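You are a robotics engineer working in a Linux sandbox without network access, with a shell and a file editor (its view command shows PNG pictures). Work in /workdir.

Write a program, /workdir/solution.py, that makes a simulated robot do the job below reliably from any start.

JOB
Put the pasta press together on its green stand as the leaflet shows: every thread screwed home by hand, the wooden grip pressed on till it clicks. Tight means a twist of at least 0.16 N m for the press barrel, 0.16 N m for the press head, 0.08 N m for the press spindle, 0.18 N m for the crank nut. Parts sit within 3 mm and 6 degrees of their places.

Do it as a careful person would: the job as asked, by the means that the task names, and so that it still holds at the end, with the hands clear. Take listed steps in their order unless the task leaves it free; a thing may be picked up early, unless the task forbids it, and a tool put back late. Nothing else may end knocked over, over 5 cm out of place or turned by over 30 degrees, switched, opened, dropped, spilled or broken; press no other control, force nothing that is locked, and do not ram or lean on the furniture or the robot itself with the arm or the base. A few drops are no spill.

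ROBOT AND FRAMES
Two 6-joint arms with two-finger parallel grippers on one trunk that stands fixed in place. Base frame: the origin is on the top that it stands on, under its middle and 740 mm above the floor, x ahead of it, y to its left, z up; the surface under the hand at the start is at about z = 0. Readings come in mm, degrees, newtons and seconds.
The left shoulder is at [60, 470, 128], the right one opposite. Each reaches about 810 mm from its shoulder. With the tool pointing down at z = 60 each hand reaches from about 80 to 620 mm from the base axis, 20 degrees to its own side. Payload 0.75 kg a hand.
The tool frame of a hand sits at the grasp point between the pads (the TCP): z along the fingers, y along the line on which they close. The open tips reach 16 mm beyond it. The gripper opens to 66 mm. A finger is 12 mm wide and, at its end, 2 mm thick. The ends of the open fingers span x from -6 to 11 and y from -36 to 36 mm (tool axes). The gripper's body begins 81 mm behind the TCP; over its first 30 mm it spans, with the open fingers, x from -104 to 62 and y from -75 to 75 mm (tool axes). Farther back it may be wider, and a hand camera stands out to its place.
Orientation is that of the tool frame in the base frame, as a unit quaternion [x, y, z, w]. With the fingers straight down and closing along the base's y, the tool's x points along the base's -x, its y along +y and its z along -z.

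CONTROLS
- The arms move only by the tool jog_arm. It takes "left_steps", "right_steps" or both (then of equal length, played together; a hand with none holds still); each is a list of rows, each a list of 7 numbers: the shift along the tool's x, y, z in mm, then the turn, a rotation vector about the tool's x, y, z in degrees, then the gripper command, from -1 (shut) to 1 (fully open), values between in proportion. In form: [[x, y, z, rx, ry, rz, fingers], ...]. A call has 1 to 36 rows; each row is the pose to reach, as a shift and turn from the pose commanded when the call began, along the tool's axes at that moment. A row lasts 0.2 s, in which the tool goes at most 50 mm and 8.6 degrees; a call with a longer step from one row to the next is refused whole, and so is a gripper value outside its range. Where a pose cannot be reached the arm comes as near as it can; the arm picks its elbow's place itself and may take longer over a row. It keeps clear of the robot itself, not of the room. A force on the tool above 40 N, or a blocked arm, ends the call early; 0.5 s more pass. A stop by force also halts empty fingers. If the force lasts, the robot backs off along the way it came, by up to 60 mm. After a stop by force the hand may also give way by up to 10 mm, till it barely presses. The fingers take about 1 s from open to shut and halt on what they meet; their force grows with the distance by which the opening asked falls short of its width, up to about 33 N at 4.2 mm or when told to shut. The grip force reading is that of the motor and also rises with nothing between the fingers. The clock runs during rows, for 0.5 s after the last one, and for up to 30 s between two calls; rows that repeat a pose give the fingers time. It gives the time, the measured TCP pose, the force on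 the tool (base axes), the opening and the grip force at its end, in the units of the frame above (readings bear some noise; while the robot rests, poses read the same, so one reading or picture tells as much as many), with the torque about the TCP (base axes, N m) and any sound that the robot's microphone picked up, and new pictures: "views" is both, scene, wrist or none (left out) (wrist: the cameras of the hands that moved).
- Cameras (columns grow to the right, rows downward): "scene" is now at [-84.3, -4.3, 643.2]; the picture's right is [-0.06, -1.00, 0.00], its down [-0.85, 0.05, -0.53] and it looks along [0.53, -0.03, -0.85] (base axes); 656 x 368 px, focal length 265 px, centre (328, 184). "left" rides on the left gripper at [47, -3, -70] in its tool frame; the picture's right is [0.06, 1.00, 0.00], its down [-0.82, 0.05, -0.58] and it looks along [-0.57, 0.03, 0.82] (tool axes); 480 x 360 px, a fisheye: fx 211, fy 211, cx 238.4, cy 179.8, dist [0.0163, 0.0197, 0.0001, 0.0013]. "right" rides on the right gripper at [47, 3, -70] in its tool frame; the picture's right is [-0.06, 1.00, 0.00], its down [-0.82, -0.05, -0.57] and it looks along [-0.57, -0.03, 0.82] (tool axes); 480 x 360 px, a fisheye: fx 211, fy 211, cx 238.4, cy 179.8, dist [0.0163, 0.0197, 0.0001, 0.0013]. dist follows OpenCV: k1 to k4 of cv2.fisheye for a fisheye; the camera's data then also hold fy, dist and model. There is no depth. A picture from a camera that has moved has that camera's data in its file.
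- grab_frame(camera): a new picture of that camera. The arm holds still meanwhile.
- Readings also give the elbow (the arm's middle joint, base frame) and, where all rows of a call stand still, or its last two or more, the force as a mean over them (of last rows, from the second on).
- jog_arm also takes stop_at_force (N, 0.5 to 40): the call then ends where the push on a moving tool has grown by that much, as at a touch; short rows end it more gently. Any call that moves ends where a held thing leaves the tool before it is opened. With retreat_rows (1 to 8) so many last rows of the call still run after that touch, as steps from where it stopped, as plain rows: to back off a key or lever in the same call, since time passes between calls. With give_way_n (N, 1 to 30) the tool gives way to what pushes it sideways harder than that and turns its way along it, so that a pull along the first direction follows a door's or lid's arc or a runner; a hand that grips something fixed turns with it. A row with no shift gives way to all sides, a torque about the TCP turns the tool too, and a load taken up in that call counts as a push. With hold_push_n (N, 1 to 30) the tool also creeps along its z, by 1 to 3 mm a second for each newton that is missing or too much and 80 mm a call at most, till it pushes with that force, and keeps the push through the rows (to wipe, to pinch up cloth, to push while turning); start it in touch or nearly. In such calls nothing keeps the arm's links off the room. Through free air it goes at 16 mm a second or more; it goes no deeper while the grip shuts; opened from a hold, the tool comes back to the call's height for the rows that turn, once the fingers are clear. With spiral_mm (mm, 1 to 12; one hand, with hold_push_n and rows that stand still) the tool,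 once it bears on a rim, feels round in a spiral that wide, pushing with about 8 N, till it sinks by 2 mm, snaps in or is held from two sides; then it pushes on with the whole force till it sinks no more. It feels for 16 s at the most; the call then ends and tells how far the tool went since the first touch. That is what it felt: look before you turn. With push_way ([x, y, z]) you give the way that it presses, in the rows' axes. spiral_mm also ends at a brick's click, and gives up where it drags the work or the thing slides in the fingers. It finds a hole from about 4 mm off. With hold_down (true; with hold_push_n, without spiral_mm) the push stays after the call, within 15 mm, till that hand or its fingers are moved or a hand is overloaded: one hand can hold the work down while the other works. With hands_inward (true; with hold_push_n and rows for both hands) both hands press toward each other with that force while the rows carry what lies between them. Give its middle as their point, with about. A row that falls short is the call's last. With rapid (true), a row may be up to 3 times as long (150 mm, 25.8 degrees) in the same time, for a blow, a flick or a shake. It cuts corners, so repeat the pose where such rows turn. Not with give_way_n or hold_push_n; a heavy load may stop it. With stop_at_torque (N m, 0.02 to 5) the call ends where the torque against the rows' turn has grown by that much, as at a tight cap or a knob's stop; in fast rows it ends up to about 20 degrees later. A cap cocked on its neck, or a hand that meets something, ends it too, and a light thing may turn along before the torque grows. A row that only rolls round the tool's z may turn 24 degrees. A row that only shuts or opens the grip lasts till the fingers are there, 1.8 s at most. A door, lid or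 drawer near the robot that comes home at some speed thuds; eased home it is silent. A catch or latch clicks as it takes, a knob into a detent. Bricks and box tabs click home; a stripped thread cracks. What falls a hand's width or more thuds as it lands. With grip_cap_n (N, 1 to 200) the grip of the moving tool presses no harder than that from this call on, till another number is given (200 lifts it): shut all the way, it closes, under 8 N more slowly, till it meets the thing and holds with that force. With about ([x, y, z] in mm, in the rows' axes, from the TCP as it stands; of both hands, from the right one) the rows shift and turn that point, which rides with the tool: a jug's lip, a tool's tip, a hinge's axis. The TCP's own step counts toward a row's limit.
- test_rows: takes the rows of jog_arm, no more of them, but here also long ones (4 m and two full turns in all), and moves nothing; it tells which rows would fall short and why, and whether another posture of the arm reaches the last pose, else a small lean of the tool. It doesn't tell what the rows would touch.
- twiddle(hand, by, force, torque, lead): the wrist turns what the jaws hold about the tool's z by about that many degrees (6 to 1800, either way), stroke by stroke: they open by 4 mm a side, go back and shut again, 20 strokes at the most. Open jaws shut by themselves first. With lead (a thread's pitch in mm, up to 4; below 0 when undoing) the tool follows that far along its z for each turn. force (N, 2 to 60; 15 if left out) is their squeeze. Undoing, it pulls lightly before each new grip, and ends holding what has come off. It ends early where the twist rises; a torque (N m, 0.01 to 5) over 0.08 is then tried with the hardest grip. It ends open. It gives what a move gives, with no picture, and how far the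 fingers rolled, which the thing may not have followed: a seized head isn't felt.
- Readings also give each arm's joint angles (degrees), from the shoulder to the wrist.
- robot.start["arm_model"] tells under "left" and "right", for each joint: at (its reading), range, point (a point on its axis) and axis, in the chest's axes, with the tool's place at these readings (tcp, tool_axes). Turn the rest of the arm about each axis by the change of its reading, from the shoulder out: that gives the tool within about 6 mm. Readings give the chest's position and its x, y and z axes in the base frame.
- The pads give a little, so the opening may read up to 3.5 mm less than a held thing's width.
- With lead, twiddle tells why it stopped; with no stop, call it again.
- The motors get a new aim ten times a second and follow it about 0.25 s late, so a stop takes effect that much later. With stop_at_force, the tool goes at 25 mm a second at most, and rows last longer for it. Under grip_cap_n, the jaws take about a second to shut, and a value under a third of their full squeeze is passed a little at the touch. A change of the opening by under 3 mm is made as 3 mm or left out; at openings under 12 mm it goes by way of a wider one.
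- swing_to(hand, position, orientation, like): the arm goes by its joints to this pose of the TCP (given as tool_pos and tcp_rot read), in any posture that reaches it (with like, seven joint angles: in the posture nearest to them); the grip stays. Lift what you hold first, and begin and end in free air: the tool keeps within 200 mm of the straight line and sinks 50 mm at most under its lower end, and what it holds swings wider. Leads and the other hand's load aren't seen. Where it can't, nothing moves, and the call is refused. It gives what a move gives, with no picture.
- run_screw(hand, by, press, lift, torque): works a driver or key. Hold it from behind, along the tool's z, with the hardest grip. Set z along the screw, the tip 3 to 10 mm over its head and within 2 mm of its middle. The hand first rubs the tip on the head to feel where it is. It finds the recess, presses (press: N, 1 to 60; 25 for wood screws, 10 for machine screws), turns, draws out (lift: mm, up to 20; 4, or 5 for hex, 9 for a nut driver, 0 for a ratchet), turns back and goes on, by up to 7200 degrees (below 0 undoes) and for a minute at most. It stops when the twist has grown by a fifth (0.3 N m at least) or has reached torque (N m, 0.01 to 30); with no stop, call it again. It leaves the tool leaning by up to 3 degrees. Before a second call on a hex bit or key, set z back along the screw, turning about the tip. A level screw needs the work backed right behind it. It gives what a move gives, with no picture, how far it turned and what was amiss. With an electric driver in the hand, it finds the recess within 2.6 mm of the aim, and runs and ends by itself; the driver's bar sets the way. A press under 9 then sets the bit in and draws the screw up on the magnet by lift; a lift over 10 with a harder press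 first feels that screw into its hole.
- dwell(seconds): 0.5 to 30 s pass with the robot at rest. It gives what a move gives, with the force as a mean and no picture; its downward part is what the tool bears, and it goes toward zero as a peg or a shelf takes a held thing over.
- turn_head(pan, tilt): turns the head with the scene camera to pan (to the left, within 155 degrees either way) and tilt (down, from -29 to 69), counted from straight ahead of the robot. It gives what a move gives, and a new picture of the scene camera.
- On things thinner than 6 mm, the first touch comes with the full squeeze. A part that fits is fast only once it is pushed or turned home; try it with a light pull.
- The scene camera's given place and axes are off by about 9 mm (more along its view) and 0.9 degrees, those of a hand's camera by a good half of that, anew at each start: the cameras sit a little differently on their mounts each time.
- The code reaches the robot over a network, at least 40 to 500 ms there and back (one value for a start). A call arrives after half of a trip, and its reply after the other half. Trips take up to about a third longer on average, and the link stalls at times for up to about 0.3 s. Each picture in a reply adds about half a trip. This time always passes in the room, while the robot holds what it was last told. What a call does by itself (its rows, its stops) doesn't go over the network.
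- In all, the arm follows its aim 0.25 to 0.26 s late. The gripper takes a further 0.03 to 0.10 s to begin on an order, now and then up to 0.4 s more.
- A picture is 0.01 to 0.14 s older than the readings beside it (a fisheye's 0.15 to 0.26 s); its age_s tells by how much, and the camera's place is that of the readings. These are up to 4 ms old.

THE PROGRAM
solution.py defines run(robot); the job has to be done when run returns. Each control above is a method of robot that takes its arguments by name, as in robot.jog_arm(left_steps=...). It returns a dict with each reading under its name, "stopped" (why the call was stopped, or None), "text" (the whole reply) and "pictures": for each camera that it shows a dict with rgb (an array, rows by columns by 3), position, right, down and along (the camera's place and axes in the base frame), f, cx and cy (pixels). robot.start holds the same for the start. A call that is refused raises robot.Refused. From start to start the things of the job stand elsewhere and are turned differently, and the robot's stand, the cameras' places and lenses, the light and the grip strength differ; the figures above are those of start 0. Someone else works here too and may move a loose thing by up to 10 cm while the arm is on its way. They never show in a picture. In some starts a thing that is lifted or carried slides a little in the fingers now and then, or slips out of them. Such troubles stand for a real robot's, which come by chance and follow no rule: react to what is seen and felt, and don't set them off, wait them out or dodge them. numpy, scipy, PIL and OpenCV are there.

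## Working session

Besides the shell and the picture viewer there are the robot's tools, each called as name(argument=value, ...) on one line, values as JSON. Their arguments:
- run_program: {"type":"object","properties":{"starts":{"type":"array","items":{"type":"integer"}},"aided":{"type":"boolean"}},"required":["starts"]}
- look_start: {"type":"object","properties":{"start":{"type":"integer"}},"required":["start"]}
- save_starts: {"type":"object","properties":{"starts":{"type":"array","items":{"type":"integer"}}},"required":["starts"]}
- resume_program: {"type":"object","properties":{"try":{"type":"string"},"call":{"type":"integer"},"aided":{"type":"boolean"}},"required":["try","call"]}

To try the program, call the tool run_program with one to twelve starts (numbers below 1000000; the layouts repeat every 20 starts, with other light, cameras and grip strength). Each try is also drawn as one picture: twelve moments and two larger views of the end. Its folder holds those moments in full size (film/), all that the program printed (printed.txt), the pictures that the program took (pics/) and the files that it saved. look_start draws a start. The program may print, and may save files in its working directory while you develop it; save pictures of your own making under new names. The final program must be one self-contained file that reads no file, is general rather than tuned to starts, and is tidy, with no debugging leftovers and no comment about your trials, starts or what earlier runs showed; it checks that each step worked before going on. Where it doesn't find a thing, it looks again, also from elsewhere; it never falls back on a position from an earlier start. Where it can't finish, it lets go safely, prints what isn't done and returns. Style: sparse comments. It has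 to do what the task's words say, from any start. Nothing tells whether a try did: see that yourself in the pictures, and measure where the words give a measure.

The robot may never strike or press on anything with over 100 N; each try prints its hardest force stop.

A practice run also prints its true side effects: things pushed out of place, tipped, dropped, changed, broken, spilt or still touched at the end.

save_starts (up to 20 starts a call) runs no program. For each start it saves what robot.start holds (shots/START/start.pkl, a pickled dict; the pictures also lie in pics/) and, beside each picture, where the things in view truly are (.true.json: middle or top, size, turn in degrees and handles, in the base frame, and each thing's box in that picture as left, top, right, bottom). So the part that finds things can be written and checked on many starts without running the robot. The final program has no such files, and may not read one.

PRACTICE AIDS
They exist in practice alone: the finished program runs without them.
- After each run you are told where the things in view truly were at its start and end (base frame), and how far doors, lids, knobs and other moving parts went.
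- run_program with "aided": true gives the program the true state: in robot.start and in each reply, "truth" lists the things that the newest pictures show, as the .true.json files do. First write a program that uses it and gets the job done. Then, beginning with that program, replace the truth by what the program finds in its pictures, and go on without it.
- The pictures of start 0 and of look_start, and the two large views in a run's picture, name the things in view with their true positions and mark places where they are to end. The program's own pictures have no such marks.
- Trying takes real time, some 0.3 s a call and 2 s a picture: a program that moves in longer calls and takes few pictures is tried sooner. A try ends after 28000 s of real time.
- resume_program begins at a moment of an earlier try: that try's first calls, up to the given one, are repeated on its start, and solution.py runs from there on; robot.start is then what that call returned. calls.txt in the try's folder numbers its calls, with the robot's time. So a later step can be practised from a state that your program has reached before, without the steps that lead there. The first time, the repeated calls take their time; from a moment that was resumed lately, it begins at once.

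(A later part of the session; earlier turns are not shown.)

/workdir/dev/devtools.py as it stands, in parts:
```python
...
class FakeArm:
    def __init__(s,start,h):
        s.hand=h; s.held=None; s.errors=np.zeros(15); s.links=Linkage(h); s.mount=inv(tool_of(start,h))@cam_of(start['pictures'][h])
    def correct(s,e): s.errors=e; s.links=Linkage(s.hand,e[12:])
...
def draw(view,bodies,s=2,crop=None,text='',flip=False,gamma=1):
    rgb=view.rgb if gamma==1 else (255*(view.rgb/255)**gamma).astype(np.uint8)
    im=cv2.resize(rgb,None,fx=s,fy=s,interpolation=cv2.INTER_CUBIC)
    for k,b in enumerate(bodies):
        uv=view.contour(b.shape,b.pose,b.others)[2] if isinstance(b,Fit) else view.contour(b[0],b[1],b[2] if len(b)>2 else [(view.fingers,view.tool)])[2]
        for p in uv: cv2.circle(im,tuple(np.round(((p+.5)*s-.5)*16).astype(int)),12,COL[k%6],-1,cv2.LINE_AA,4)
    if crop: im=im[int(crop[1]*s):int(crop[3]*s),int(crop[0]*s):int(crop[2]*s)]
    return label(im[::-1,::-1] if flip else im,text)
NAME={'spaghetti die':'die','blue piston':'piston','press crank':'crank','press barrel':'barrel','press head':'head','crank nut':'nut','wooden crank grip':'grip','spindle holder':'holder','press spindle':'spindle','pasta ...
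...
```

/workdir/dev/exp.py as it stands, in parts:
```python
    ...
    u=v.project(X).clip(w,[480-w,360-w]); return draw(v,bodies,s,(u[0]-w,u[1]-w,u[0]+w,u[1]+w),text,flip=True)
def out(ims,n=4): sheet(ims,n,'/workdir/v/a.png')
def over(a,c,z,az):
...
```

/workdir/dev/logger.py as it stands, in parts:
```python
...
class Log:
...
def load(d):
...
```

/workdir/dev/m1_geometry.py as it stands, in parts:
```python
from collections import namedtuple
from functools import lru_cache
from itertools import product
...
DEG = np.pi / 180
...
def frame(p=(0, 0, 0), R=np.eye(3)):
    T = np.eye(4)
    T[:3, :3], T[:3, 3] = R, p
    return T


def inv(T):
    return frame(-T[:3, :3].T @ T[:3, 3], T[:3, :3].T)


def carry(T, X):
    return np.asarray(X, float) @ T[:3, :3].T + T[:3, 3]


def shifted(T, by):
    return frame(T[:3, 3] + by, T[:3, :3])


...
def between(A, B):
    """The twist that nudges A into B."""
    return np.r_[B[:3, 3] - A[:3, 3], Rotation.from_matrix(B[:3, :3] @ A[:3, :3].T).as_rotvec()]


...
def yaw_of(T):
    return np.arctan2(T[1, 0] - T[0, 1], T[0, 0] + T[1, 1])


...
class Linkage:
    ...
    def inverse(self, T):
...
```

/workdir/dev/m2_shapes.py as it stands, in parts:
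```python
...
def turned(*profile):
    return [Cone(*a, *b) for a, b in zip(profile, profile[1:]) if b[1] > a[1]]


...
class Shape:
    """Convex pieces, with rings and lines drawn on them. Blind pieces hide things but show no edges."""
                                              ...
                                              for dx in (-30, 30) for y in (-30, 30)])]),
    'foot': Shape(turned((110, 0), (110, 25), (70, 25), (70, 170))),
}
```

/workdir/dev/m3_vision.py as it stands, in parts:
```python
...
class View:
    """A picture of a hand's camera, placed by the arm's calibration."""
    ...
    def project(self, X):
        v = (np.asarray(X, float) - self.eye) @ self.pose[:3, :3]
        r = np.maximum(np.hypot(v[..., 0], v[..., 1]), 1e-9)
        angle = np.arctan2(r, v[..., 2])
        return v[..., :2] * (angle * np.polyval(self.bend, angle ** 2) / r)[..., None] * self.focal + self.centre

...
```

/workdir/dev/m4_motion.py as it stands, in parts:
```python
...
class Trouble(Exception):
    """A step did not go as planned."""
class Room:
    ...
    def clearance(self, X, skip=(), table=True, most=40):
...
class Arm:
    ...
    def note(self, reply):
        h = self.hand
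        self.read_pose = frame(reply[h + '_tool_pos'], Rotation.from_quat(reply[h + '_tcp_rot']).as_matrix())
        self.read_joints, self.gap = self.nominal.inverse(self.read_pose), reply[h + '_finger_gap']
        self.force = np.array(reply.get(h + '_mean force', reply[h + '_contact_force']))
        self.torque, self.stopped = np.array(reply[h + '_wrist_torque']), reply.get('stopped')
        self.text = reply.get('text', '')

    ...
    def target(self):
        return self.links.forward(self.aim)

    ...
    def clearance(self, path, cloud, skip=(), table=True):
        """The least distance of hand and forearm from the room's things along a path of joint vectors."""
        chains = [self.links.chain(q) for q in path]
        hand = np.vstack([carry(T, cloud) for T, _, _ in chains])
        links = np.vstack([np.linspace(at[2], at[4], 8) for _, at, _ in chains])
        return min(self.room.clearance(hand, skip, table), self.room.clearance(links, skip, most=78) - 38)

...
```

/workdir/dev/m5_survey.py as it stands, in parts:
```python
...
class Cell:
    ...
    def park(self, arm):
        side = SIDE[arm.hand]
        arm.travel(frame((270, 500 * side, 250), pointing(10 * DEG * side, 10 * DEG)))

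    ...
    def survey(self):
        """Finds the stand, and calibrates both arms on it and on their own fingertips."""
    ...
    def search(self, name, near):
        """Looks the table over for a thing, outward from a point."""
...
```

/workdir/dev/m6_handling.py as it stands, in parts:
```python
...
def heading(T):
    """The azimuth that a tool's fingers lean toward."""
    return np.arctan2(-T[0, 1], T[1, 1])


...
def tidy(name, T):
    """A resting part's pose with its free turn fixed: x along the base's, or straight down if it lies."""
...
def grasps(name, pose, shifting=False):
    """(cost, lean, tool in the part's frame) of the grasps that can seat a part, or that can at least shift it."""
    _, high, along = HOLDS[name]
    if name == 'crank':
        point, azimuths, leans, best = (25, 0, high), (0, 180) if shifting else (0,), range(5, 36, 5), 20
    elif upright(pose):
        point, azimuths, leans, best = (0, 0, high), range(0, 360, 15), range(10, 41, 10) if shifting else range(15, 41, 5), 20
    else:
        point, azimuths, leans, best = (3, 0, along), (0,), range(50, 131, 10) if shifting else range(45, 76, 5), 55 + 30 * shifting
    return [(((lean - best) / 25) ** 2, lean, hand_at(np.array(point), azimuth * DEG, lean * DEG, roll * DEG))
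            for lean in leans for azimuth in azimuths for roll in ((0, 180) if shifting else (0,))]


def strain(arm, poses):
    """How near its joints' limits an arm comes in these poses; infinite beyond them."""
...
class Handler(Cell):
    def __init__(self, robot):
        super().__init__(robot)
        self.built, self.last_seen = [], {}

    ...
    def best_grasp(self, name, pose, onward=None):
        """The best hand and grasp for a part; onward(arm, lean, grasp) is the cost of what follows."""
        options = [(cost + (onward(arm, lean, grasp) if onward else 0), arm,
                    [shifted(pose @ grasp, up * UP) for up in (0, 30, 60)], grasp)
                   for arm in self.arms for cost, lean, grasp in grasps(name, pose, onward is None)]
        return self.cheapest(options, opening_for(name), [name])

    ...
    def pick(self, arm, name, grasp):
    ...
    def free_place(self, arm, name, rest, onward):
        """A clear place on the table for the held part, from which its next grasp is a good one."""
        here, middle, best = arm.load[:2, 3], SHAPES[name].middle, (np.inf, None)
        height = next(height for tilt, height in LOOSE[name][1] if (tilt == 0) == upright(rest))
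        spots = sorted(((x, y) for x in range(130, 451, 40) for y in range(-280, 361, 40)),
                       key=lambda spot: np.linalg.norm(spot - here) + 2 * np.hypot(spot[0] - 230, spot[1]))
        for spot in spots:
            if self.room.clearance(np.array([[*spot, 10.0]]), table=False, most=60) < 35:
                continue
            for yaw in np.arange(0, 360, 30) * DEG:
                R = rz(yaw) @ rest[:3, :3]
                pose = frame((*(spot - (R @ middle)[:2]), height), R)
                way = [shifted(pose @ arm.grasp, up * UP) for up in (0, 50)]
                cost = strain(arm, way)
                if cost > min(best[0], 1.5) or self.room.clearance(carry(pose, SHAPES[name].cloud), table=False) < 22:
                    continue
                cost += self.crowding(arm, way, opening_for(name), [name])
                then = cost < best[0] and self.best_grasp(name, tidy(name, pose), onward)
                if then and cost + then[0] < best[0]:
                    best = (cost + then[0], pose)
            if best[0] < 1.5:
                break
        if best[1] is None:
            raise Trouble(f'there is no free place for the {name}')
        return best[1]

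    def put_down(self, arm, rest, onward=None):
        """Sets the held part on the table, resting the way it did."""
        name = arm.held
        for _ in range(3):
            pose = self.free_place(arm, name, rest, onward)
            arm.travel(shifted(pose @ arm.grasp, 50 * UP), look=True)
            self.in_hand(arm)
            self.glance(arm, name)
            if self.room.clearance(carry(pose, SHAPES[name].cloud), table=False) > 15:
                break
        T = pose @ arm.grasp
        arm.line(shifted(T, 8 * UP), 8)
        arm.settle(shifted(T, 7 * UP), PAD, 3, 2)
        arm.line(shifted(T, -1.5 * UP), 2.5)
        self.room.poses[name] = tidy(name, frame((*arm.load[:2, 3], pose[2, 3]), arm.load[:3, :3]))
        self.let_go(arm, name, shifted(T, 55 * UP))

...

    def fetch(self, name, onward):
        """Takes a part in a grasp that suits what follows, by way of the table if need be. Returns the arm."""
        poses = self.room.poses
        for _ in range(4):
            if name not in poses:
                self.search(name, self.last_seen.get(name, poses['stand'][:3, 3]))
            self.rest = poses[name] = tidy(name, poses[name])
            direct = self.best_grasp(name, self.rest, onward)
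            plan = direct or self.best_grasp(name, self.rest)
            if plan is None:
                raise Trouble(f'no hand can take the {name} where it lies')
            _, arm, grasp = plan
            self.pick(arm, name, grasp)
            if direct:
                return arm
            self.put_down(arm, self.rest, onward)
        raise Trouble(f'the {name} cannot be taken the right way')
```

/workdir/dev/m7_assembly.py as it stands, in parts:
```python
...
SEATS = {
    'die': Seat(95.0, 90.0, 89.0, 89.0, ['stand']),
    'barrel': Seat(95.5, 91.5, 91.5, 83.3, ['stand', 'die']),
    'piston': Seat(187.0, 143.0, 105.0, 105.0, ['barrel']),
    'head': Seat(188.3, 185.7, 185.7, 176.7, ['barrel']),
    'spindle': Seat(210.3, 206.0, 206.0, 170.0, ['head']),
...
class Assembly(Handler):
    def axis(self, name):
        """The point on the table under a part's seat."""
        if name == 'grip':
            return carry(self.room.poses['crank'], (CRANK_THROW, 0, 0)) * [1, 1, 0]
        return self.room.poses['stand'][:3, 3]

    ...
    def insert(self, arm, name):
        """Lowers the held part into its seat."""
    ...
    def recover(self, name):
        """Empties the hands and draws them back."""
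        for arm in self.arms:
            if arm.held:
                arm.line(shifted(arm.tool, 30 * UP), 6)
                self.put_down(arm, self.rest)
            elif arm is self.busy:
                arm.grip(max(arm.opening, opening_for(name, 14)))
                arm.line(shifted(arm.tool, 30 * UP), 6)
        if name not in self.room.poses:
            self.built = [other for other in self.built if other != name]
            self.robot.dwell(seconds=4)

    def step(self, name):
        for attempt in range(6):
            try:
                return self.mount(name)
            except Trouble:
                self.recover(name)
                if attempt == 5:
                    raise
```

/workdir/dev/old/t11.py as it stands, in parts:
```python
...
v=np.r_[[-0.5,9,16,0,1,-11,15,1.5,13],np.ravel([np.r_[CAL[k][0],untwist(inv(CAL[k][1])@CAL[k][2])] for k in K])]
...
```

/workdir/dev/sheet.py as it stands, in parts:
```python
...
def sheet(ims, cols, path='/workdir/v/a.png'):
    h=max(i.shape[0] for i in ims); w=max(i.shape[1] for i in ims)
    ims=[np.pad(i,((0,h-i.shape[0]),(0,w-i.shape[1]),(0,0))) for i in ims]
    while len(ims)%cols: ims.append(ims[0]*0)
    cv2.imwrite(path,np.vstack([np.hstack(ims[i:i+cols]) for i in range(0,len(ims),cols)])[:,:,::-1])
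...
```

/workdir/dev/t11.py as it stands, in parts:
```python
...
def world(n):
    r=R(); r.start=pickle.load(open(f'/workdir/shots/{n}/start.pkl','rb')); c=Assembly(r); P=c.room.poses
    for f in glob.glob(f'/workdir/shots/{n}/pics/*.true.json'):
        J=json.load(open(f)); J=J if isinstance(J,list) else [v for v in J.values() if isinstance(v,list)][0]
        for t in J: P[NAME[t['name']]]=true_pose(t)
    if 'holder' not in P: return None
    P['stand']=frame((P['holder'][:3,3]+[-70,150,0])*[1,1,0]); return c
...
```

```bash
cd /workdir/dev && python3 - <<'EOF'
from t11 import *
c=world(3); P=c.room.poses
print({k:v[:3,3].round() for k,v in P.items()}, yaw_of(P['leaflet'])/DEG)
name='nut'; rest=tidy(name,P[name])
for arm in c.arms:
    L=[]
    for cost,lean,g in grasps(name,rest,True):
        ps=[shifted(rest@g,u*UP) for u in (0,30,60)]; s=strain(arm,ps)
        if s<9: L.append((round(arm.clearance([arm.links.inverse(T) for T in ps],GRIPPER.cloud),1),lean,round(heading(g)/DEG),round(s,1)))
    print(arm.hand,len(L),[tuple(map(float,x)) for x in sorted(L)[::-1][:4]])
print(c.best_grasp(name,rest))
EOF
```

```text
{'die': array([101.,  27.,   0.]), 'piston': array([245., 131.,   0.]), 'crank': array([ 367., -274.,    0.]), 'barrel': array([329., 183.,  31.]), 'head': array([237., 215.,   0.]), 'spindle': array([ 364., -177.,   13.]), 'nut': array([449.,  55.,   0.]), 'grip': array([240.,  65.,   9.]), 'holder': array([ 420., -120.,    0.]), 'leaflet': array([492., -43.,   0.]), 'stand': array([350.,  30.,   0.])} 0.0
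left 100 [(8.5, 10.0, -150.0, 1.0), (6.5, 10.0, -90.0, 0.0), (5.8, 20.0, -90.0, 0.1), (5.8, 10.0, 90.0, 0.2)]
right 27 [(-0.1, 40.0, 90.0, 0.2), (-1.1, 40.0, 105.0, 0.9), (-1.2, 40.0, -75.0, 0.8), (-2.9, 30.0, 90.0, 0.5)]
(np.float64(1.9143026564344963), <m4_motion.Arm object at 0x7f3bdae5fb60>, array([[ 0.9,  0.5, -0.2, -0.2],
       [ 0.5, -0.9, -0.1, -0.1],
       [-0.2,  0. , -1. , 20.7],
       [ 0. ,  0. ,  0. ,  1. ]]))
```

```bash
cd /workdir/dev && python3 - <<'EOF'
s=open('m6_handling.py').read()
s=s.replace("range(10, 41, 10) if shifting else range(15, 41, 5), 20","range(0, 41, 10) if shifting else range(15, 41, 5), 20")
s=s.replace("(0, 180) if shifting else (0,), range(5, 36, 5), 20","(0, 180) if shifting else (0,), range(0, 36, 5), 20")
s=s.replace('''            if self.room.clearance(np.array([[*spot, 10.0]]), table=False, most=60) < 35:
                continue
''','''            if (np.linalg.norm(spot - self.room.poses['stand'][:2, 3]) < 135
                    or self.room.clearance(np.array([[*spot, 10.0]]), table=False) < 35):
                continue
''')
a=s.index("    def fetch(")
s=s[:a]+'''    def resting(self, name):
        """A part's pose on the table, after a search if it is not known."""
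        poses = self.room.poses
        if name not in poses:
            self.search(name, self.last_seen.get(name, poses['stand'][:3, 3]))
        self.rest = poses[name] = tidy(name, poses[name])
        return self.rest

    def shift(self, name, onward=None):
        """Moves a part to a better place on the table."""
        plan = self.best_grasp(name, self.resting(name))
        if plan is None:
            raise Trouble(f'no hand can take the {name} where it lies')
        self.pick(plan[1], name, plan[2])
        self.put_down(plan[1], onward)

    def fetch(self, name, onward):
        """Takes a part in a grasp that suits what follows, by way of the table if need be. Returns the arm."""
        for worst in (1.7, 3.0, np.inf):
            plan = self.best_grasp(name, self.resting(name), onward)
            if plan and plan[0] < worst:
                self.pick(plan[1], name, plan[2])
                return plan[1]
            self.shift(name, onward)
        raise Trouble(f'the {name} cannot be taken the right way')
'''
s=s.replace("def put_down(self, arm, rest, onward=None):","def put_down(self, arm, onward=None):").replace("self.free_place(arm, name, rest, onward)","self.free_place(arm, name, self.rest, onward)")
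s=s.replace("self.built, self.last_seen = [], {}","self.built, self.last_seen, self.rest = [], {}, None")
open('m6_handling.py','w').write(s)
s=open('m2_shapes.py').read()
s=s.replace("    'foot': Shape(","    'column': Shape(turned((31, 0), (31, 200), (16, 200), (16, 260))),\n    'foot': Shape(")
open('m2_shapes.py','w').write(s)
s=open('m7_assembly.py').read()
s=s.replace("self.put_down(arm, self.rest)","self.put_down(arm)")
a=s.index("    def step(")
s=s[:a]+'''    def make_room(self, name):
        """Moves a part away that would be hard to get at beside the finished press."""
        poses = self.room.poses
        if name in poses:
            poses['column'] = poses['stand']
            later = self.best_grasp(name, tidy(name, poses[name]))
            del poses['column']
            if later is None or later[0] > 1.7:
                self.shift(name)

    def persist(self, action, name, tries):
        for attempt in range(tries):
            try:
                return action(name)
            except Trouble:
                self.recover(name)
                if attempt == tries - 1:
                    raise

    def withdraw(self):
        for arm in self.arms:
            with suppress(Trouble, self.robot.Refused):
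                if not arm.held:
                    self.park(arm)


def run(robot):
    press, todo = Assembly(robot), list(SEATS)
    try:
        press.survey()
        for name in todo[2:]:
            press.persist(press.make_room, name, 4)
        while todo:
            press.persist(press.mount, todo[0], 7)
            todo.pop(0)
        print('The pasta press is put together.')
    except (Trouble, robot.Refused) as trouble:
        print(f"Stopped: {trouble}. Not done: {', '.join(todo)}.")
    press.withdraw()
'''
open('m7_assembly.py','w').write(s)
s=open('m1_geometry.py').read()
s=s.replace("from functools import","from contextlib import suppress\nfrom functools import")
open('m1_geometry.py','w').write(s)
EOF
cat > trace.py <<'EOF'
"""dev only: wraps the program's methods, writes trace.txt, saves states"""
import sys; sys.path.insert(0,'/workdir/dev')
import pickle, glob, time, traceback, re
import numpy as np
from logger import Log
from devtools import NAME
np.set_printoptions(precision=1, suppress=True, linewidth=200)
LONG={v:k for k,v in NAME.items()}
def install(M,robot,first=0,save=True):
    L=Log(robot,first); f=open('trace.txt','w'); A=M.Assembly; DEG=M.DEG
    def say(*a): print(L.n,f"{L.last.get('t',0):.0f}s",*a,file=f,flush=True)
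    L.say=say
    def tr(name):
        t=L.truth.get(LONG[name]); return f"true {t['centre']} y{t['yaw']:.0f} t{t['tilt']}" if t else ''
    def wrap(cls,meth,after=None,before=None):
        old=getattr(cls,meth)
        def new(self,*a,**k):
            if before: before(self,*a,**k)
            try: r=old(self,*a,**k)
            except M.Trouble as e:
                if not getattr(e,'said',0): say('TROUBLE in',meth,':',e); print(f'[{L.n} {meth}: {e}]',end=' '); e.said=1
                raise
            if after: after(self,r,*a,**k)
            return r
        setattr(cls,meth,new)
    def dump(c,tag):
        if not save: return
        V=c.views; c.views=[]; W=[a.view for a in c.arms]; c.robot=None
        for a in c.arms: a.robot=None; a.view=None
        pickle.dump((c,L.truth,L.n),open(f'state_{tag}.pkl','wb')); c.views=V; c.robot=L
        for a,w in zip(c.arms,W): a.robot=L; a.view=w
    def tag(t): L.tag=t
    def rel(c,name,T): return T[:3,3]-c.axis(name)
    lean=lambda T: round(np.degrees(np.arccos(np.clip(-T[2,2],-1,1))))
    tilt=lambda T: round(np.degrees(np.arccos(np.clip(T[2,2],-1,1))),1)
    wrap(A,'survey',lambda c,r:(say('survey',{k:(v[:2,3]).round().tolist() for k,v in c.room.poses.items()},'missing',[n for n in M.LOOSE if n not in c.room.poses]),dump(c,'survey')))
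    wrap(A,'mount',lambda c,r,n:say('DONE',n,tr(n)),lambda c,n:(dump(c,f'{n}_{L.n}'),say('MOUNT',n),tag(n)))
    wrap(A,'search',lambda c,r,n,near:(say('found',n,c.room.poses[n][:3,3],tr(n)),print(f'[{L.n} searched {n}]',end=' ')))
    wrap(A,'pick',lambda c,r,a,n,g:say('picked',n,a.hand,'lean',lean(g),'gap',a.gap,'pad',M.carry(a.grasp,M.PAD),'lean now',lean(a.grasp)),lambda c,a,n,g:say('pick',n,a.hand,c.room.poses[n][:3,3],'q',a.links.inverse(c.room.poses[n]@g)/DEG))
    wrap(A,'refit'); wrap(A,'free_place'); wrap(A,'strokes',lambda c,r,n:say('strokes',n,r[0].hand,np.array(r[1:])/DEG))
    wrap(A,'put_down',lambda c,r,a,o=None:say('put down',M.carry(a.tool,M.PAD)))
    wrap(A,'confirm',lambda c,r,n,p,V,s=1:len(V)==1 and say('  confirm',n,r[0] and round(r[0],2),r[1] is not None and M.between(p,r[1])[:3]))
    def inhand(c,r,a):
        say('  in hand',a.held,f'{r.score:.2f} n{r.count} s{r.surprise:.1f}','pad',M.carry(a.grasp,M.PAD),'lean',lean(a.grasp),'foot',rel(c,a.held,r.pose) if a.held!='grip' or 'crank' in c.built else '','tilt',tilt(r.pose),'F',a.force,tr(a.held))
    wrap(A,'in_hand',inhand)
    wrap(A,'sight_seat',lambda c,r,v,n,o:say('  seat',r[:2]))
    wrap(A,'sunk',lambda c,r,a,n:(say(' sunk',r,'head',round(M.heading(a.tool)/DEG),'aim z',(a.target@M.inv(a.grasp))[2,3].round(1)),r or print(f'[{n} hung]',end=' ')))
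    wrap(A,'insert',lambda c,r,a,n:say('inserted',n,rel(c,n,a.load),'q',a.joints/DEG))
    wrap(A,'sight_part',lambda c,r,v,n,h:say('  sight',n,f'{r.score:.2f} n{r.count}',rel(c,n,r.pose),'tilt',tilt(r.pose),tr(n)))
    wrap(A,'inspect'); wrap(A,'screw',None,lambda c,n:dump(c,f'{n}_screw_{L.n}'))
    wrap(A,'find_square',lambda c,r:say('square',round(c.square/DEG,1),tr('spindle')))
    wrap(A,'press',lambda c,r,*a:say('pressed'),lambda c,n,*a:dump(c,f'{n}_press_{L.n}')); wrap(A,'press_crank'); wrap(A,'press_grip')
    wrap(M.Arm,'travel')
    def settled(a,r,T,p,across=1.0,height=2.0):
        m=M.carry(T,p)-M.carry(a.tool,p); n=L.n-a.n0
        if n>3 or np.linalg.norm(m[:2])>across or abs(m[2])>height: say('  settle',n,m,across,height)
    wrap(M.Arm,'settle',settled,lambda a,*x,**k:setattr(a,'n0',L.n))
    def played(a,r,path,opening=None,hold=0,look=False,**o):
        s=[l for l in a.text.split('\n') if not l.startswith(('t:','left_','right_','chest','head pan','left joints','right joints')) and l.strip()]
        if 'stop_at_torque' in o: say('  stroke',round(M.heading(a.tool)/DEG),'pad',M.carry(a.tool,M.PAD),'Tz',a.torque[2],'F',a.force,'gap',a.gap,' '.join(s)[:60])
        elif s: say('  text',' '.join(s)[:200])
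        if hold==2: say('  push tip',M.carry(a.tool,M.TIP),'F',a.force)
    wrap(M.Arm,'play',played)
    return L
def restore(L,run,tag):
    c,truth,n=pickle.load(open(sorted(glob.glob(f'/workdir/runs/{run}/state_{tag}*.pkl'))[0],'rb'))
    L.truth={**truth,**L.truth}; L.n=n; c.robot=L
    for a in c.arms: a.robot=L
    return c
EOF
cd .. && cat > solution.py <<'EOF'
import sys; sys.path.insert(0, '/workdir/dev')
import m7_assembly as M, trace as T

def run(robot):
    M.run(T.install(M, robot))
EOF
mv dev/trace.py dev/tracer.py; sed -i 's/trace as T/tracer as T/' solution.py; cp solution.py dev/full.py; python3 -c "import solution"
```

```text
(no output)
```

run_program(starts=[9,4], aided=true)

```text
start 9: the program ran to its end; ended at 672 s after 296 calls; force stops 0; side effects: none; picture: runs/035_start9/film.png
truly, at the start (base frame, mm): spaghetti die middle [413.0, 121.0, 8.0], turned -66.0 degrees; blue piston middle [327.0, 252.0, 31.0], turned 19.0 degrees; press crank middle [224.0, -106.0, 17.0], turned -31.0 degrees; press barrel middle [398.0, 354.0, 27.0], turned -122.0 degrees; press head middle [180.0, 298.0, 17.0], turned -81.0 degrees; press spindle middle [146.0, 122.0, 13.0], turned -136.0 degrees; crank nut middle [288.0, -214.0, 7.0], turned 107.0 degrees; wooden crank grip middle [185.0, 32.0, 12.0], turned 124.0 degrees; spindle holder middle [370.0, -70.0, 16.0], turned -90.0 degrees; pasta press leaflet middle [582.0, 53.0, 133.0], turned -87.0 degrees
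truly, at the end (base frame, mm): press crank middle [224.0, -106.0, 17.0], turned -31.0 degrees; press barrel middle [300.0, 80.0, 136.0], turned 8.0 degrees; press head middle [300.0, 80.0, 194.0], turned 24.0 degrees; press spindle middle [203.0, 40.0, 13.0], turned 81.0 degrees; crank nut middle [288.0, -214.0, 7.0], turned 107.0 degrees; wooden crank grip middle [174.0, 10.0, 11.0], turned -133.0 degrees
[25 refit: the die is not where it was] [die hung] [138 play: the piston slipped out of the fingers] [142 searched piston] [piston hung] [spindle hung] [spindle hung] [272 inspect: the spindle is not on the press] [282 searched spindle] [282 mount: no hand can take the spindle where it lies] [284 mount: no hand can take the spindle where it lies] [286 mount: no hand can take the spindle where it lies] [288 mount: no hand can take the spindle where it lies] [290 mount: no hand can take the spindle where it lies] [292 mount: no hand can take the spindle where it lies] Stopped: no hand can take the spindle where it lies. Not done: spindle, crank, nut, grip.

start 4: the program ran to its end; ended at 284 s after 71 calls; force stops 0; side effects: none; picture: runs/035_start4/film.png
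truly, at the start (base frame, mm): spaghetti die middle [281.0, -65.0, 8.0], turned 70.0 degrees; blue piston middle [148.0, 136.0, 31.0], turned -120.0 degrees; press crank middle [346.0, -197.0, 17.0], turned -12.0 degrees; press barrel middle [315.0, 345.0, 27.0], turned 86.0 degrees; press head middle [117.0, 55.0, 17.0], turned 171.0 degrees; press spindle middle [196.0, 215.0, 13.0], turned -17.0 degrees; crank nut middle [418.0, 196.0, 7.0], turned 63.0 degrees; wooden crank grip middle [376.0, -99.0, 12.0], turned 51.0 degrees; spindle holder middle [370.0, -20.0, 16.0], turned -90.0 degrees; pasta press leaflet middle [578.0, 143.0, 133.0], turned -89.0 degrees
truly, at the end (base frame, mm): spaghetti die middle [281.0, -65.0, 8.0], turned 70.0 degrees; blue piston middle [148.0, 136.0, 31.0], turned -120.0 degrees; press crank middle [346.0, -197.0, 17.0], turned -12.0 degrees; press barrel middle [315.0, 345.0, 27.0], turned 86.0 degrees; press head middle [117.0, 55.0, 17.0], turned 171.0 degrees; press spindle middle [196.0, 215.0, 13.0], turned -17.0 degrees; crank nut middle [418.0, 196.0, 7.0], turned 63.0 degrees; wooden crank grip middle [376.0, -99.0, 12.0], turned 51.0 degrees
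[24 refit: the die is not where it was] [29 searched die] [31 refit: the die is not where it was] [36 searched die] [38 refit: the die is not where it was] [43 searched die] [45 refit: the die is not where it was] [50 searched die] [52 refit: the die is not where it was] [57 searched die] [59 refit: the die is not where it was] [64 searched die] [66 refit: the die is not where it was] Stopped: the die is not where it was. Not done: die, barrel, piston, head, spindle, crank, nut, grip.
```

```bash
cd /workdir; cut -c1-210 runs/035_start9/trace.txt | grep -v "stroke " | head -120; sed -n 1,14p runs/035_start4/trace.txt | cut -c1-250
```

```text
23 74s survey {'leaflet': [498.0, 44.0], 'stand': [301.0, 79.0], 'barrel': [429.0, 399.0], 'crank': [193.0, -89.0], 'piston': [329.0, 251.0], 'holder': [370.0, -71.0], 'head': [181.0, 297.0], 'grip': [171.0, 52
23 74s MOUNT die
23 74s pick die left [414.7 119.5  -0.3] q [  39.3   38.7   72.5   14.5   74.7 -115.3]
24 86s   confirm die 0.91 [-0.9  0.1 -1.3]
25 88s   confirm die 0.03 [0. 0. 0.]
25 88s   confirm die 1.0 [-0.1 -0.1 -0.1]
25 88s TROUBLE in refit : the die is not where it was
27 91s MOUNT die
27 91s pick die left [399.2  61.7  -0.3] q [  43.3   46.    59.9   19.4   80.6 -111. ]
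28 93s   confirm die 0.92 [-0.4 -0.5 -1.2]
29 95s   confirm die 0.98 [-0.2 -0.1 -0. ]
35 103s   in hand die 0.98 n113 s0.6 pad [ 0.4  0.2 13.7] lean 20 foot [ 96.1 -16.6  43.4] tilt 0.6 F [ 1.3 -1.2 -4.1] true [396.0, 63.0, 52.0] y-66 t1
35 103s picked die left lean 20 gap 40.9 pad [ 0.4  0.2 13.7] lean now 20
36 108s   in hand die 0.97 n114 s0.2 pad [ 0.3  0.2 13.7] lean 20 foot [  0.4   0.3 121.5] tilt 0.2 F [ 3.2 -5.  -1.5] true [301.0, 80.0, 130.0] y25 t0
36 108s   seat [-0.3  0.4]
38 110s   in hand die 0.92 n114 s0.4 pad [ 0.2  0.1 13.5] lean 20 foot [ -0.4   1.5 102.8] tilt 0.9 F [0.2 0.1 0.3] true [300.0, 81.0, 111.0] y25 t0
38 110s   seat [-0.5  0.6]
43 114s   settle 5 [-0.1  0.  -1. ] 0.5 3.5
44 116s   in hand die 0.95 n77 s0.4 pad [ 0.6  0.3 13.8] lean 20 foot [ 0.4 -0.9 93.2] tilt 0.2 F [-1.9  2.6  5.5] true [301.0, 79.0, 102.0] y25 t0
44 116s  sunk False head -59 aim z 88.7
45 123s   in hand die 1.00 n77 s1.0 pad [ 1.1  0.7 14.3] lean 17 foot [ 0.2 -1.2 89.4] tilt 2.6 F [-0.9  1.7  3.4] true [300.0, 80.0, 98.0] y23 t3
45 123s  sunk True head -59 aim z 87.2
45 123s inserted die [ 0.2 -1.2 89.4] q [ 58.6   9.9 102.1   0.5  48.1  -0.3]
47 127s   sight die 0.98 n79 [-0.1 -0.5 87.8] tilt 0.1 true [300.0, 80.0, 97.0] y23 t0
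47 127s DONE die true [300.0, 80.0, 97.0] y23 t0
47 127s MOUNT barrel
47 127s pick barrel left [429.3 398.5  29.5] q [ 20.5  11.  115.7  -4.9  52.6  81.3]
48 132s   confirm barrel 0.96 [-2.  -1.2 -0.5]
49 134s   confirm barrel 0.94 [-0.1 -0.2  1. ]
53 140s   in hand barrel 0.84 n272 s0.4 pad [ 2.2  0.  50. ] lean 91 foot [124.3 318.2  75.7] tilt 94.4 F [ 0.9 -0.6 -7.9] true [396.0, 354.0, 73.0] y-107 t94
53 140s picked barrel left lean 90 gap 44.8 pad [ 2.2  0.  50. ] lean now 91
54 146s   in hand barrel 0.87 n269 s0.2 pad [ 2.1 -0.  49.9] lean 91 foot [-171.7 -170.1   77.1] tilt 93.8 F [-0.7  6.4 -4.7] true [131.0, -39.0, 74.0] y90 t93
58 154s put down [130.3 -42.8  80.1]
58 154s pick barrel right [128.2 -92.4  30.1] q [ 81.8  44.2  64.1  -2.9 100.5  -5.7]
60 167s   confirm barrel 0.93 [-1.6 -0.   0.1]
61 169s   confirm barrel 0.88 [-0.2 -0.2  0.6]
65 175s   in hand barrel 0.85 n287 s0.5 pad [ 2.8  0.1 50.4] lean 65 foot [-175.3 -172.3   72.8] tilt 95.3 F [ 0.4  1.9 -7.5] true [127.0, -41.0, 68.0] y144 t95
65 175s picked barrel right lean 65 gap 44.4 pad [ 2.8  0.1 50.4] lean now 65
66 182s   in hand barrel 0.84 n286 s0.2 pad [ 2.8  0.1 50.4] lean 65 foot [ -2.   -1.3 117.5] tilt 0.9 F [-0.   0.1 -2.8] true [300.0, 79.0, 169.0] y-167 t0
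66 182s   seat [-1.4 -0.1]
70 185s   in hand barrel 0.85 n286 s0.1 pad [ 2.9  0.1 50.4] lean 65 foot [-2.1  1.1 99.3] tilt 0.0 F [-0.3  4.9 -6.7] true [299.0, 81.0, 152.0] y-166 t1
70 185s   seat [-0.9  0.7]
77 191s   settle 7 [-1.   0.3 -1.2] 0.5 3.5
78 194s   in hand barrel 0.85 n272 s0.9 pad [ 3.2  0.2 51.6] lean 66 foot [-1.7 -0.1 91.4] tilt 0.7 F [ 0.4  1.1 -1.8] true [300.0, 80.0, 144.0] y-172 t0
78 194s  sunk True head 21 aim z 88.4
78 194s inserted barrel [-1.7 -0.1 91.4] q [ 82.   32.2  81.  -75.4  55.  102.1]
80 197s   sight barrel 0.84 n226 [-1.  -0.7 90.6] tilt 0.2 true [300.0, 80.0, 144.0] y-172 t0
80 197s strokes barrel left [  20.     1.3 -118.7]
130 322s   sight barrel 0.96 n160 [ 0.4  0.2 83. ] tilt 0.1 true [300.0, 80.0, 136.0] y8 t0
130 322s DONE barrel true [300.0, 80.0, 136.0] y8 t0
130 322s MOUNT piston
130 322s pick piston left [328.9 250.6  -0.3] q [ 34.6  -3.9 130.1  14.3  36.4 -35.7]
131 327s   confirm piston 0.98 [-0.4 -0.  -0.6]
132 329s   confirm piston 1.0 [-0.6  0.2 -0.4]
138 336s TROUBLE in play : the piston slipped out of the fingers
141 344s MOUNT piston
142 346s   confirm piston 0.91 [ 0.1 -0.  -0.2]
142 346s found piston [330.1 251.5  -0.4] true [328.0, 253.0, 31.0] y17 t0
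142 346s pick piston left [330.1 251.5  -0.4] q [ 34.3  -3.8 130.   14.4  36.5 -36. ]
143 349s   confirm piston 0.97 [-0.6  0.1 -0.5]
144 351s   confirm piston 0.99 [-0.4  0.1 -0.3]
149 358s   in hand piston 0.99 n136 s1.0 pad [ 0.5 -1.  55.2] lean 19 foot [ 26.9 173.4  49.3] tilt 1.1 F [ 0.6  0.1 -3.3] true [327.0, 253.0, 81.0] y18 t0
149 358s picked piston left lean 20 gap 36.4 pad [ 0.5 -1.  55.2] lean now 19
150 363s   in hand piston 0.99 n135 s0.3 pad [ 0.7 -1.1 55. ] lean 19 foot [ -0.4   0.  219.5] tilt 0.7 F [ 3.  -5.5  1.4] true [299.0, 79.0, 250.0] y19 t1
150 363s   seat [0.6 0. ]
153 365s   in hand piston 0.95 n136 s0.2 pad [ 0.7 -1.1 55. ] lean 19 foot [  1.3   0.  194.8] tilt 0.1 F [-0.3  1.  -0.2] true [301.0, 79.0, 226.0] y19 t1
153 365s   seat [ 0.4 -0.2]
160 371s   settle 7 [-0.1 -0.1 -0.7] 0.5 3.5
161 373s   in hand piston 0.96 n107 s0.5 pad [ 0.5 -1.  54.9] lean 20 foot [  1.6   0.9 187.5] tilt 0.8 F [ 1.2 -2.7  4.5] true [302.0, 79.0, 218.0] y20 t1
161 373s  sunk False head -58 aim z 181.1
162 380s   in hand piston 0.94 n102 s0.2 pad [ 0.5 -0.9 54.9] lean 21 foot [ -0.7   2.3 183.5] tilt 1.5 F [-0.3  1.1 -1.6] true [300.0, 80.0, 214.0] y19 t1
162 380s  sunk True head -59 aim z 180.1
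163 384s inserted piston [ -0.5   1.4 147.7] q [58.3  6.3 87.3  0.6 66.9 -0.4]
165 387s DONE piston true [300.0, 80.0, 136.0] y21 t0
165 387s MOUNT head
165 387s pick head left [181.4 297.1  -0.3] q [  39.8   -3.7  141.2   19.7   56.  -138.2]
166 391s   confirm head 0.93 [-0.2  0.1 -0.3]
167 393s   confirm head 0.91 [0.3 0.6 0.2]
173 399s   settle 4 [-0.3  0.   1.1] 1.0 1.5
175 403s   in hand head 0.82 n272 s0.4 pad [ 1.   0.4 11.4] lean 20 foot [-119.9  218.8   49.6] tilt 0.4 F [ 0.4 -0.8 -6. ] true [180.0, 298.0, 67.0] y-81 t0
175 403s picked head left lean 20 gap 57.4 pad [ 1.   0.4 11.4] lean now 20
176 409s   in hand head 0.80 n272 s0.5 pad [ 0.7  0.3 11. ] lean 20 foot [  0.1   0.3 218. ] tilt 0.9 F [ 3.7 -5.4 -1.2] true [300.0, 79.0, 235.0] y26 t1
176 409s   seat [0.3 0.1]
179 411s   in hand head 0.80 n272 s0.2 pad [ 0.7  0.2 11. ] lean 20 foot [  0.4   0.  195.5] tilt 0.2 F [-0.3  0.  -1.3] true [300.0, 79.0, 212.0] y26 t0
179 411s   seat [-0.6  0.3]
186 417s   settle 7 [ 0.6 -0.9  1.3] 0.5 3.5
187 419s   in hand head 0.81 n273 s0.9 pad [-0.5 -0.1 11.4] lean 20 foot [ -0.3   1.4 185.8] tilt 0.3 F [0.1 1.3 2.6] true [300.0, 80.0, 203.0] y23 t0
187 419s  sunk True head -59 aim z 183.2
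187 419s inserted head [ -0.3   1.4 185.8] q [58.5  5.9 88.9  0.2 65.4 -0.1]
189 423s   sight head 0.82 n240 [ -0.    0.7 185.4] tilt 0.2 true [300.0, 80.0, 203.0] y23 t0
189 423s strokes head left [  20.     1.3 -118.7]
242 548s   sight head 0.88 n242 [ -0.5   0.2 176.1] tilt 0.3 true [300.0, 80.0, 194.0] y24 t0
242 548s DONE head true [300.0, 80.0, 194.0] y24 t0
242 548s MOUNT spindle
242 548s pick spindle left [116.8  93.9  12.5] q [ 60.7  10.6 124.8  35.9  44.7  76.8]
243 554s   confirm spindle 0.85 [ 0.8 -1.7  0. ]
244 556s   confirm spindle 0.83 [-0.8  2.   0. ]
252 565s   in hand spindle 0.84 n131 s2.4 pad [ 1.4 -0.2 52.8] lean 65 foot [-185.4   15.2   58.5] tilt 90.2 F [ 0.1 -1.  -3.8] true [146.0, 124.0, 61.0] y136 t90
252 565s picked spindle left lean 65 gap 24.1 pad [ 1.4 -0.2 52.8] lean now 65
253 572s   in hand spindle 0.80 n131 s0.4 pad [ 1.5 -0.1 52.7] lean 66 foot [ -3.5  -0.4 245.1] tilt 1.1 F [-0.1 -1.8 -0.1] true [294.0, 81.0, 288.0] y160 t2
253 572s   seat [-0.4  0.1]
256 574s   in hand spindle 0.79 n131 s0.3 pad [ 1.7 -0.  52.7] lean 66 foot [  0.    0.3 217.4] tilt 0.4 F [-0.7 -1.9 -1. ] true [299.0, 80.0, 261.0] y159 t1
256 574s   seat [-1.5  0.4]
260 578s   settle 4 [0.3 0.2 0.4] 0.5 3.5
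261 580s   in hand spindle 0.90 n115 s1.7 pad [ 3.7 -0.  53.3] lean 69 foot [ -5.7   0.1 206.7] tilt 3.2 F [-0.4 -0.3  0.5] true [298.0, 79.0, 251.0] y159 t1
261 580s  sunk False head -14 aim z 204.0
262 587s   in hand spindle 0.91 n114 s0.8 pad [ 3.9  0.  54.2] lean 70 foot [ -5.3   1.3 204.5] tilt 4.6 F [0.4 0.1 1.3] true [300.0, 80.0, 248.0] y157 t0
262 587s  sunk False head -13 aim z 202.3
266 591s   in hand spindle 0.86 n143 s0.5 pad [ 4.5  0.  54.5] lean 70 foot [ -2.1   0.8 215.9] tilt 0.2 F [ 1.1 -0.9 -0.3] true [301.0, 80.0, 260.0] y157 t5
266 591s   seat [-1.2  0.8]
268 594s   in hand spindle 0.90 n118 s0.4 pad [ 4.   0.  54.3] lean 70 foot [  0.1   0.6 207.4] tilt 0.9 F [-0.5 -0.2  1.1] true [301.0, 80.0, 252.0] y157 t6
268 594s  sunk True head -14 aim z 204.5
268 594s inserted spindle [  0.1   0.6 207.4] q [ 81.8   1.1 107.3 -77.   64.2 101.1]
269 595s   text heard: thud, thud
270 597s   sight spindle 0.33 n110 [  0.2   0.3 209.9] tilt 0.2 true [203.0, 40.0, 13.0] y81 t85
271 601s   sight spindle 0.41 n69 [  0.5   0.5 208.7] tilt 0.2 true [203.0, 40.0, 13.0] y81 t85
272 605s   sight spindle 0.31 n74 [  0.3   0.  210. ] tilt 0.3 true [203.0, 40.0, 13.0] y81 t85
272 605s TROUBLE in inspect : the spindle is not on the press
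275 612s MOUNT spindle
282 650s found spindle [185.6  53.   12.5] true [203.0, 40.0, 13.0] y81 t85
23 74s survey {'leaflet': [496.0, 145.0], 'stand': [299.0, 132.0], 'barrel': [311.0, 297.0], 'crank': [311.0, -189.0], 'piston': [147.0, 137.0], 'holder': [369.0, -18.0], 'head': [116.0, 56.0], 'grip': [392.0, -77.0], 'die': [280.0, -63.0], 'nut': [4
23 74s MOUNT die
23 74s pick die left [280.1 -63.2  -0.3] q [ 66.3  38.4  74.2   4.   47.8 -10.9]
24 85s   confirm die 0.59 [-1.   0.2 -0.3]
24 85s TROUBLE in refit : the die is not where it was
27 92s MOUNT die
29 104s   confirm die 1.0 [ 0.   0.  -0.2]
29 104s found die [280.8 -63.5  -0.4] true [281.0, -65.0, 8.0] y70 t0
29 104s pick die left [280.8 -63.5  -0.4] q [ 66.3  38.5  74.    4.   47.8 -10.9]
31 116s   confirm die 0.52 [-1.7  0.3  0. ]
31 116s TROUBLE in refit : the die is not where it was
34 123s MOUNT die
36 134s   confirm die 1.0 [ 0.   0.  -0.3]
36 134s found die [280.9 -63.6  -0.5] true [281.0, -65.0, 8.0] y70 t0
```

```bash
cd /workdir/dev && cat > look.py <<'EOF'
"""views of a traced run: cell,V=replay('035_start9'); V[call number]"""
import sys; sys.path.insert(0,'/workdir/dev')
from m7_assembly import *
from devtools import draw, sheet, NAME, true_pose
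from logger import load
import pickle, glob
np.set_printoptions(precision=1, suppress=True, linewidth=170)
def replay(run,want=None,state='survey'):
    d='/workdir/runs/'+run; c=pickle.load(open(sorted(glob.glob(f'{d}/state_{state}*.pkl'))[0],'rb'))[0]; V={}; truth={}
    for name,kw,r,t in load(d):
        if 't' in r:
            for a in c.arms: a.note(r)
        for x in r.get('truth') or []: truth[NAME[x['name']]]=x
        for h,p in (r.get('pictures') or {}).items():
            if h in SIDE and (want is None or kw['n'] in want): v=V[kw['n']]=View(c.arms[h=='right'],p); v.truth=dict(truth); v.tag=t
    return c,V
def crop(v,X,bodies=(),w=70,s=2.5,text='',h=None):
    h=h or w; u=v.project(X).clip([w,h],[480-w,360-h]); return draw(v,bodies,s,(u[0]-w,u[1]-h,u[0]+w,u[1]+h),text,flip=True)
def out(ims,n=4): sheet(ims,n,'/workdir/v/a.png')
EOF
python3 - <<'EOF'
from look import *
c,V=replay('035_start9',(253,256,261,262,268)); X=c.room.poses['stand'][:3,3]; ims=[]
for n in (256,262):
    v=V[n]; t=v.truth['spindle']; P=frame(np.array(t['centre'])+[.5,-1,-42]); print(t['centre'],v.eye-X)
    ims.append(crop(v,P[:3,3]+42*UP,w=45,h=125,s=3.2,text=n)); ims.append(crop(v,P[:3,3]+42*UP,[(SHAPES['spindle'],P)],w=45,h=125,s=3.2))
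c,V=replay('035_start4',(24,)); v=V[24]; P=c.room.poses['die']; v.rgb=np.where(v.masks['copper'][...,None]&(np.indices((360,480)).sum(0)%2==0)[...,None],np.uint8([0,255,0]),v.rgb)
ims.append(crop(v,P[:3,3],w=70,h=125,s=3.2))
out(ims,5)
EOF
```

```text
[299.0, 80.0, 261.0] [-98.8  20.1 265.8]
[300.0, 80.0, 248.0] [-97.9  19.9 253.6]
```

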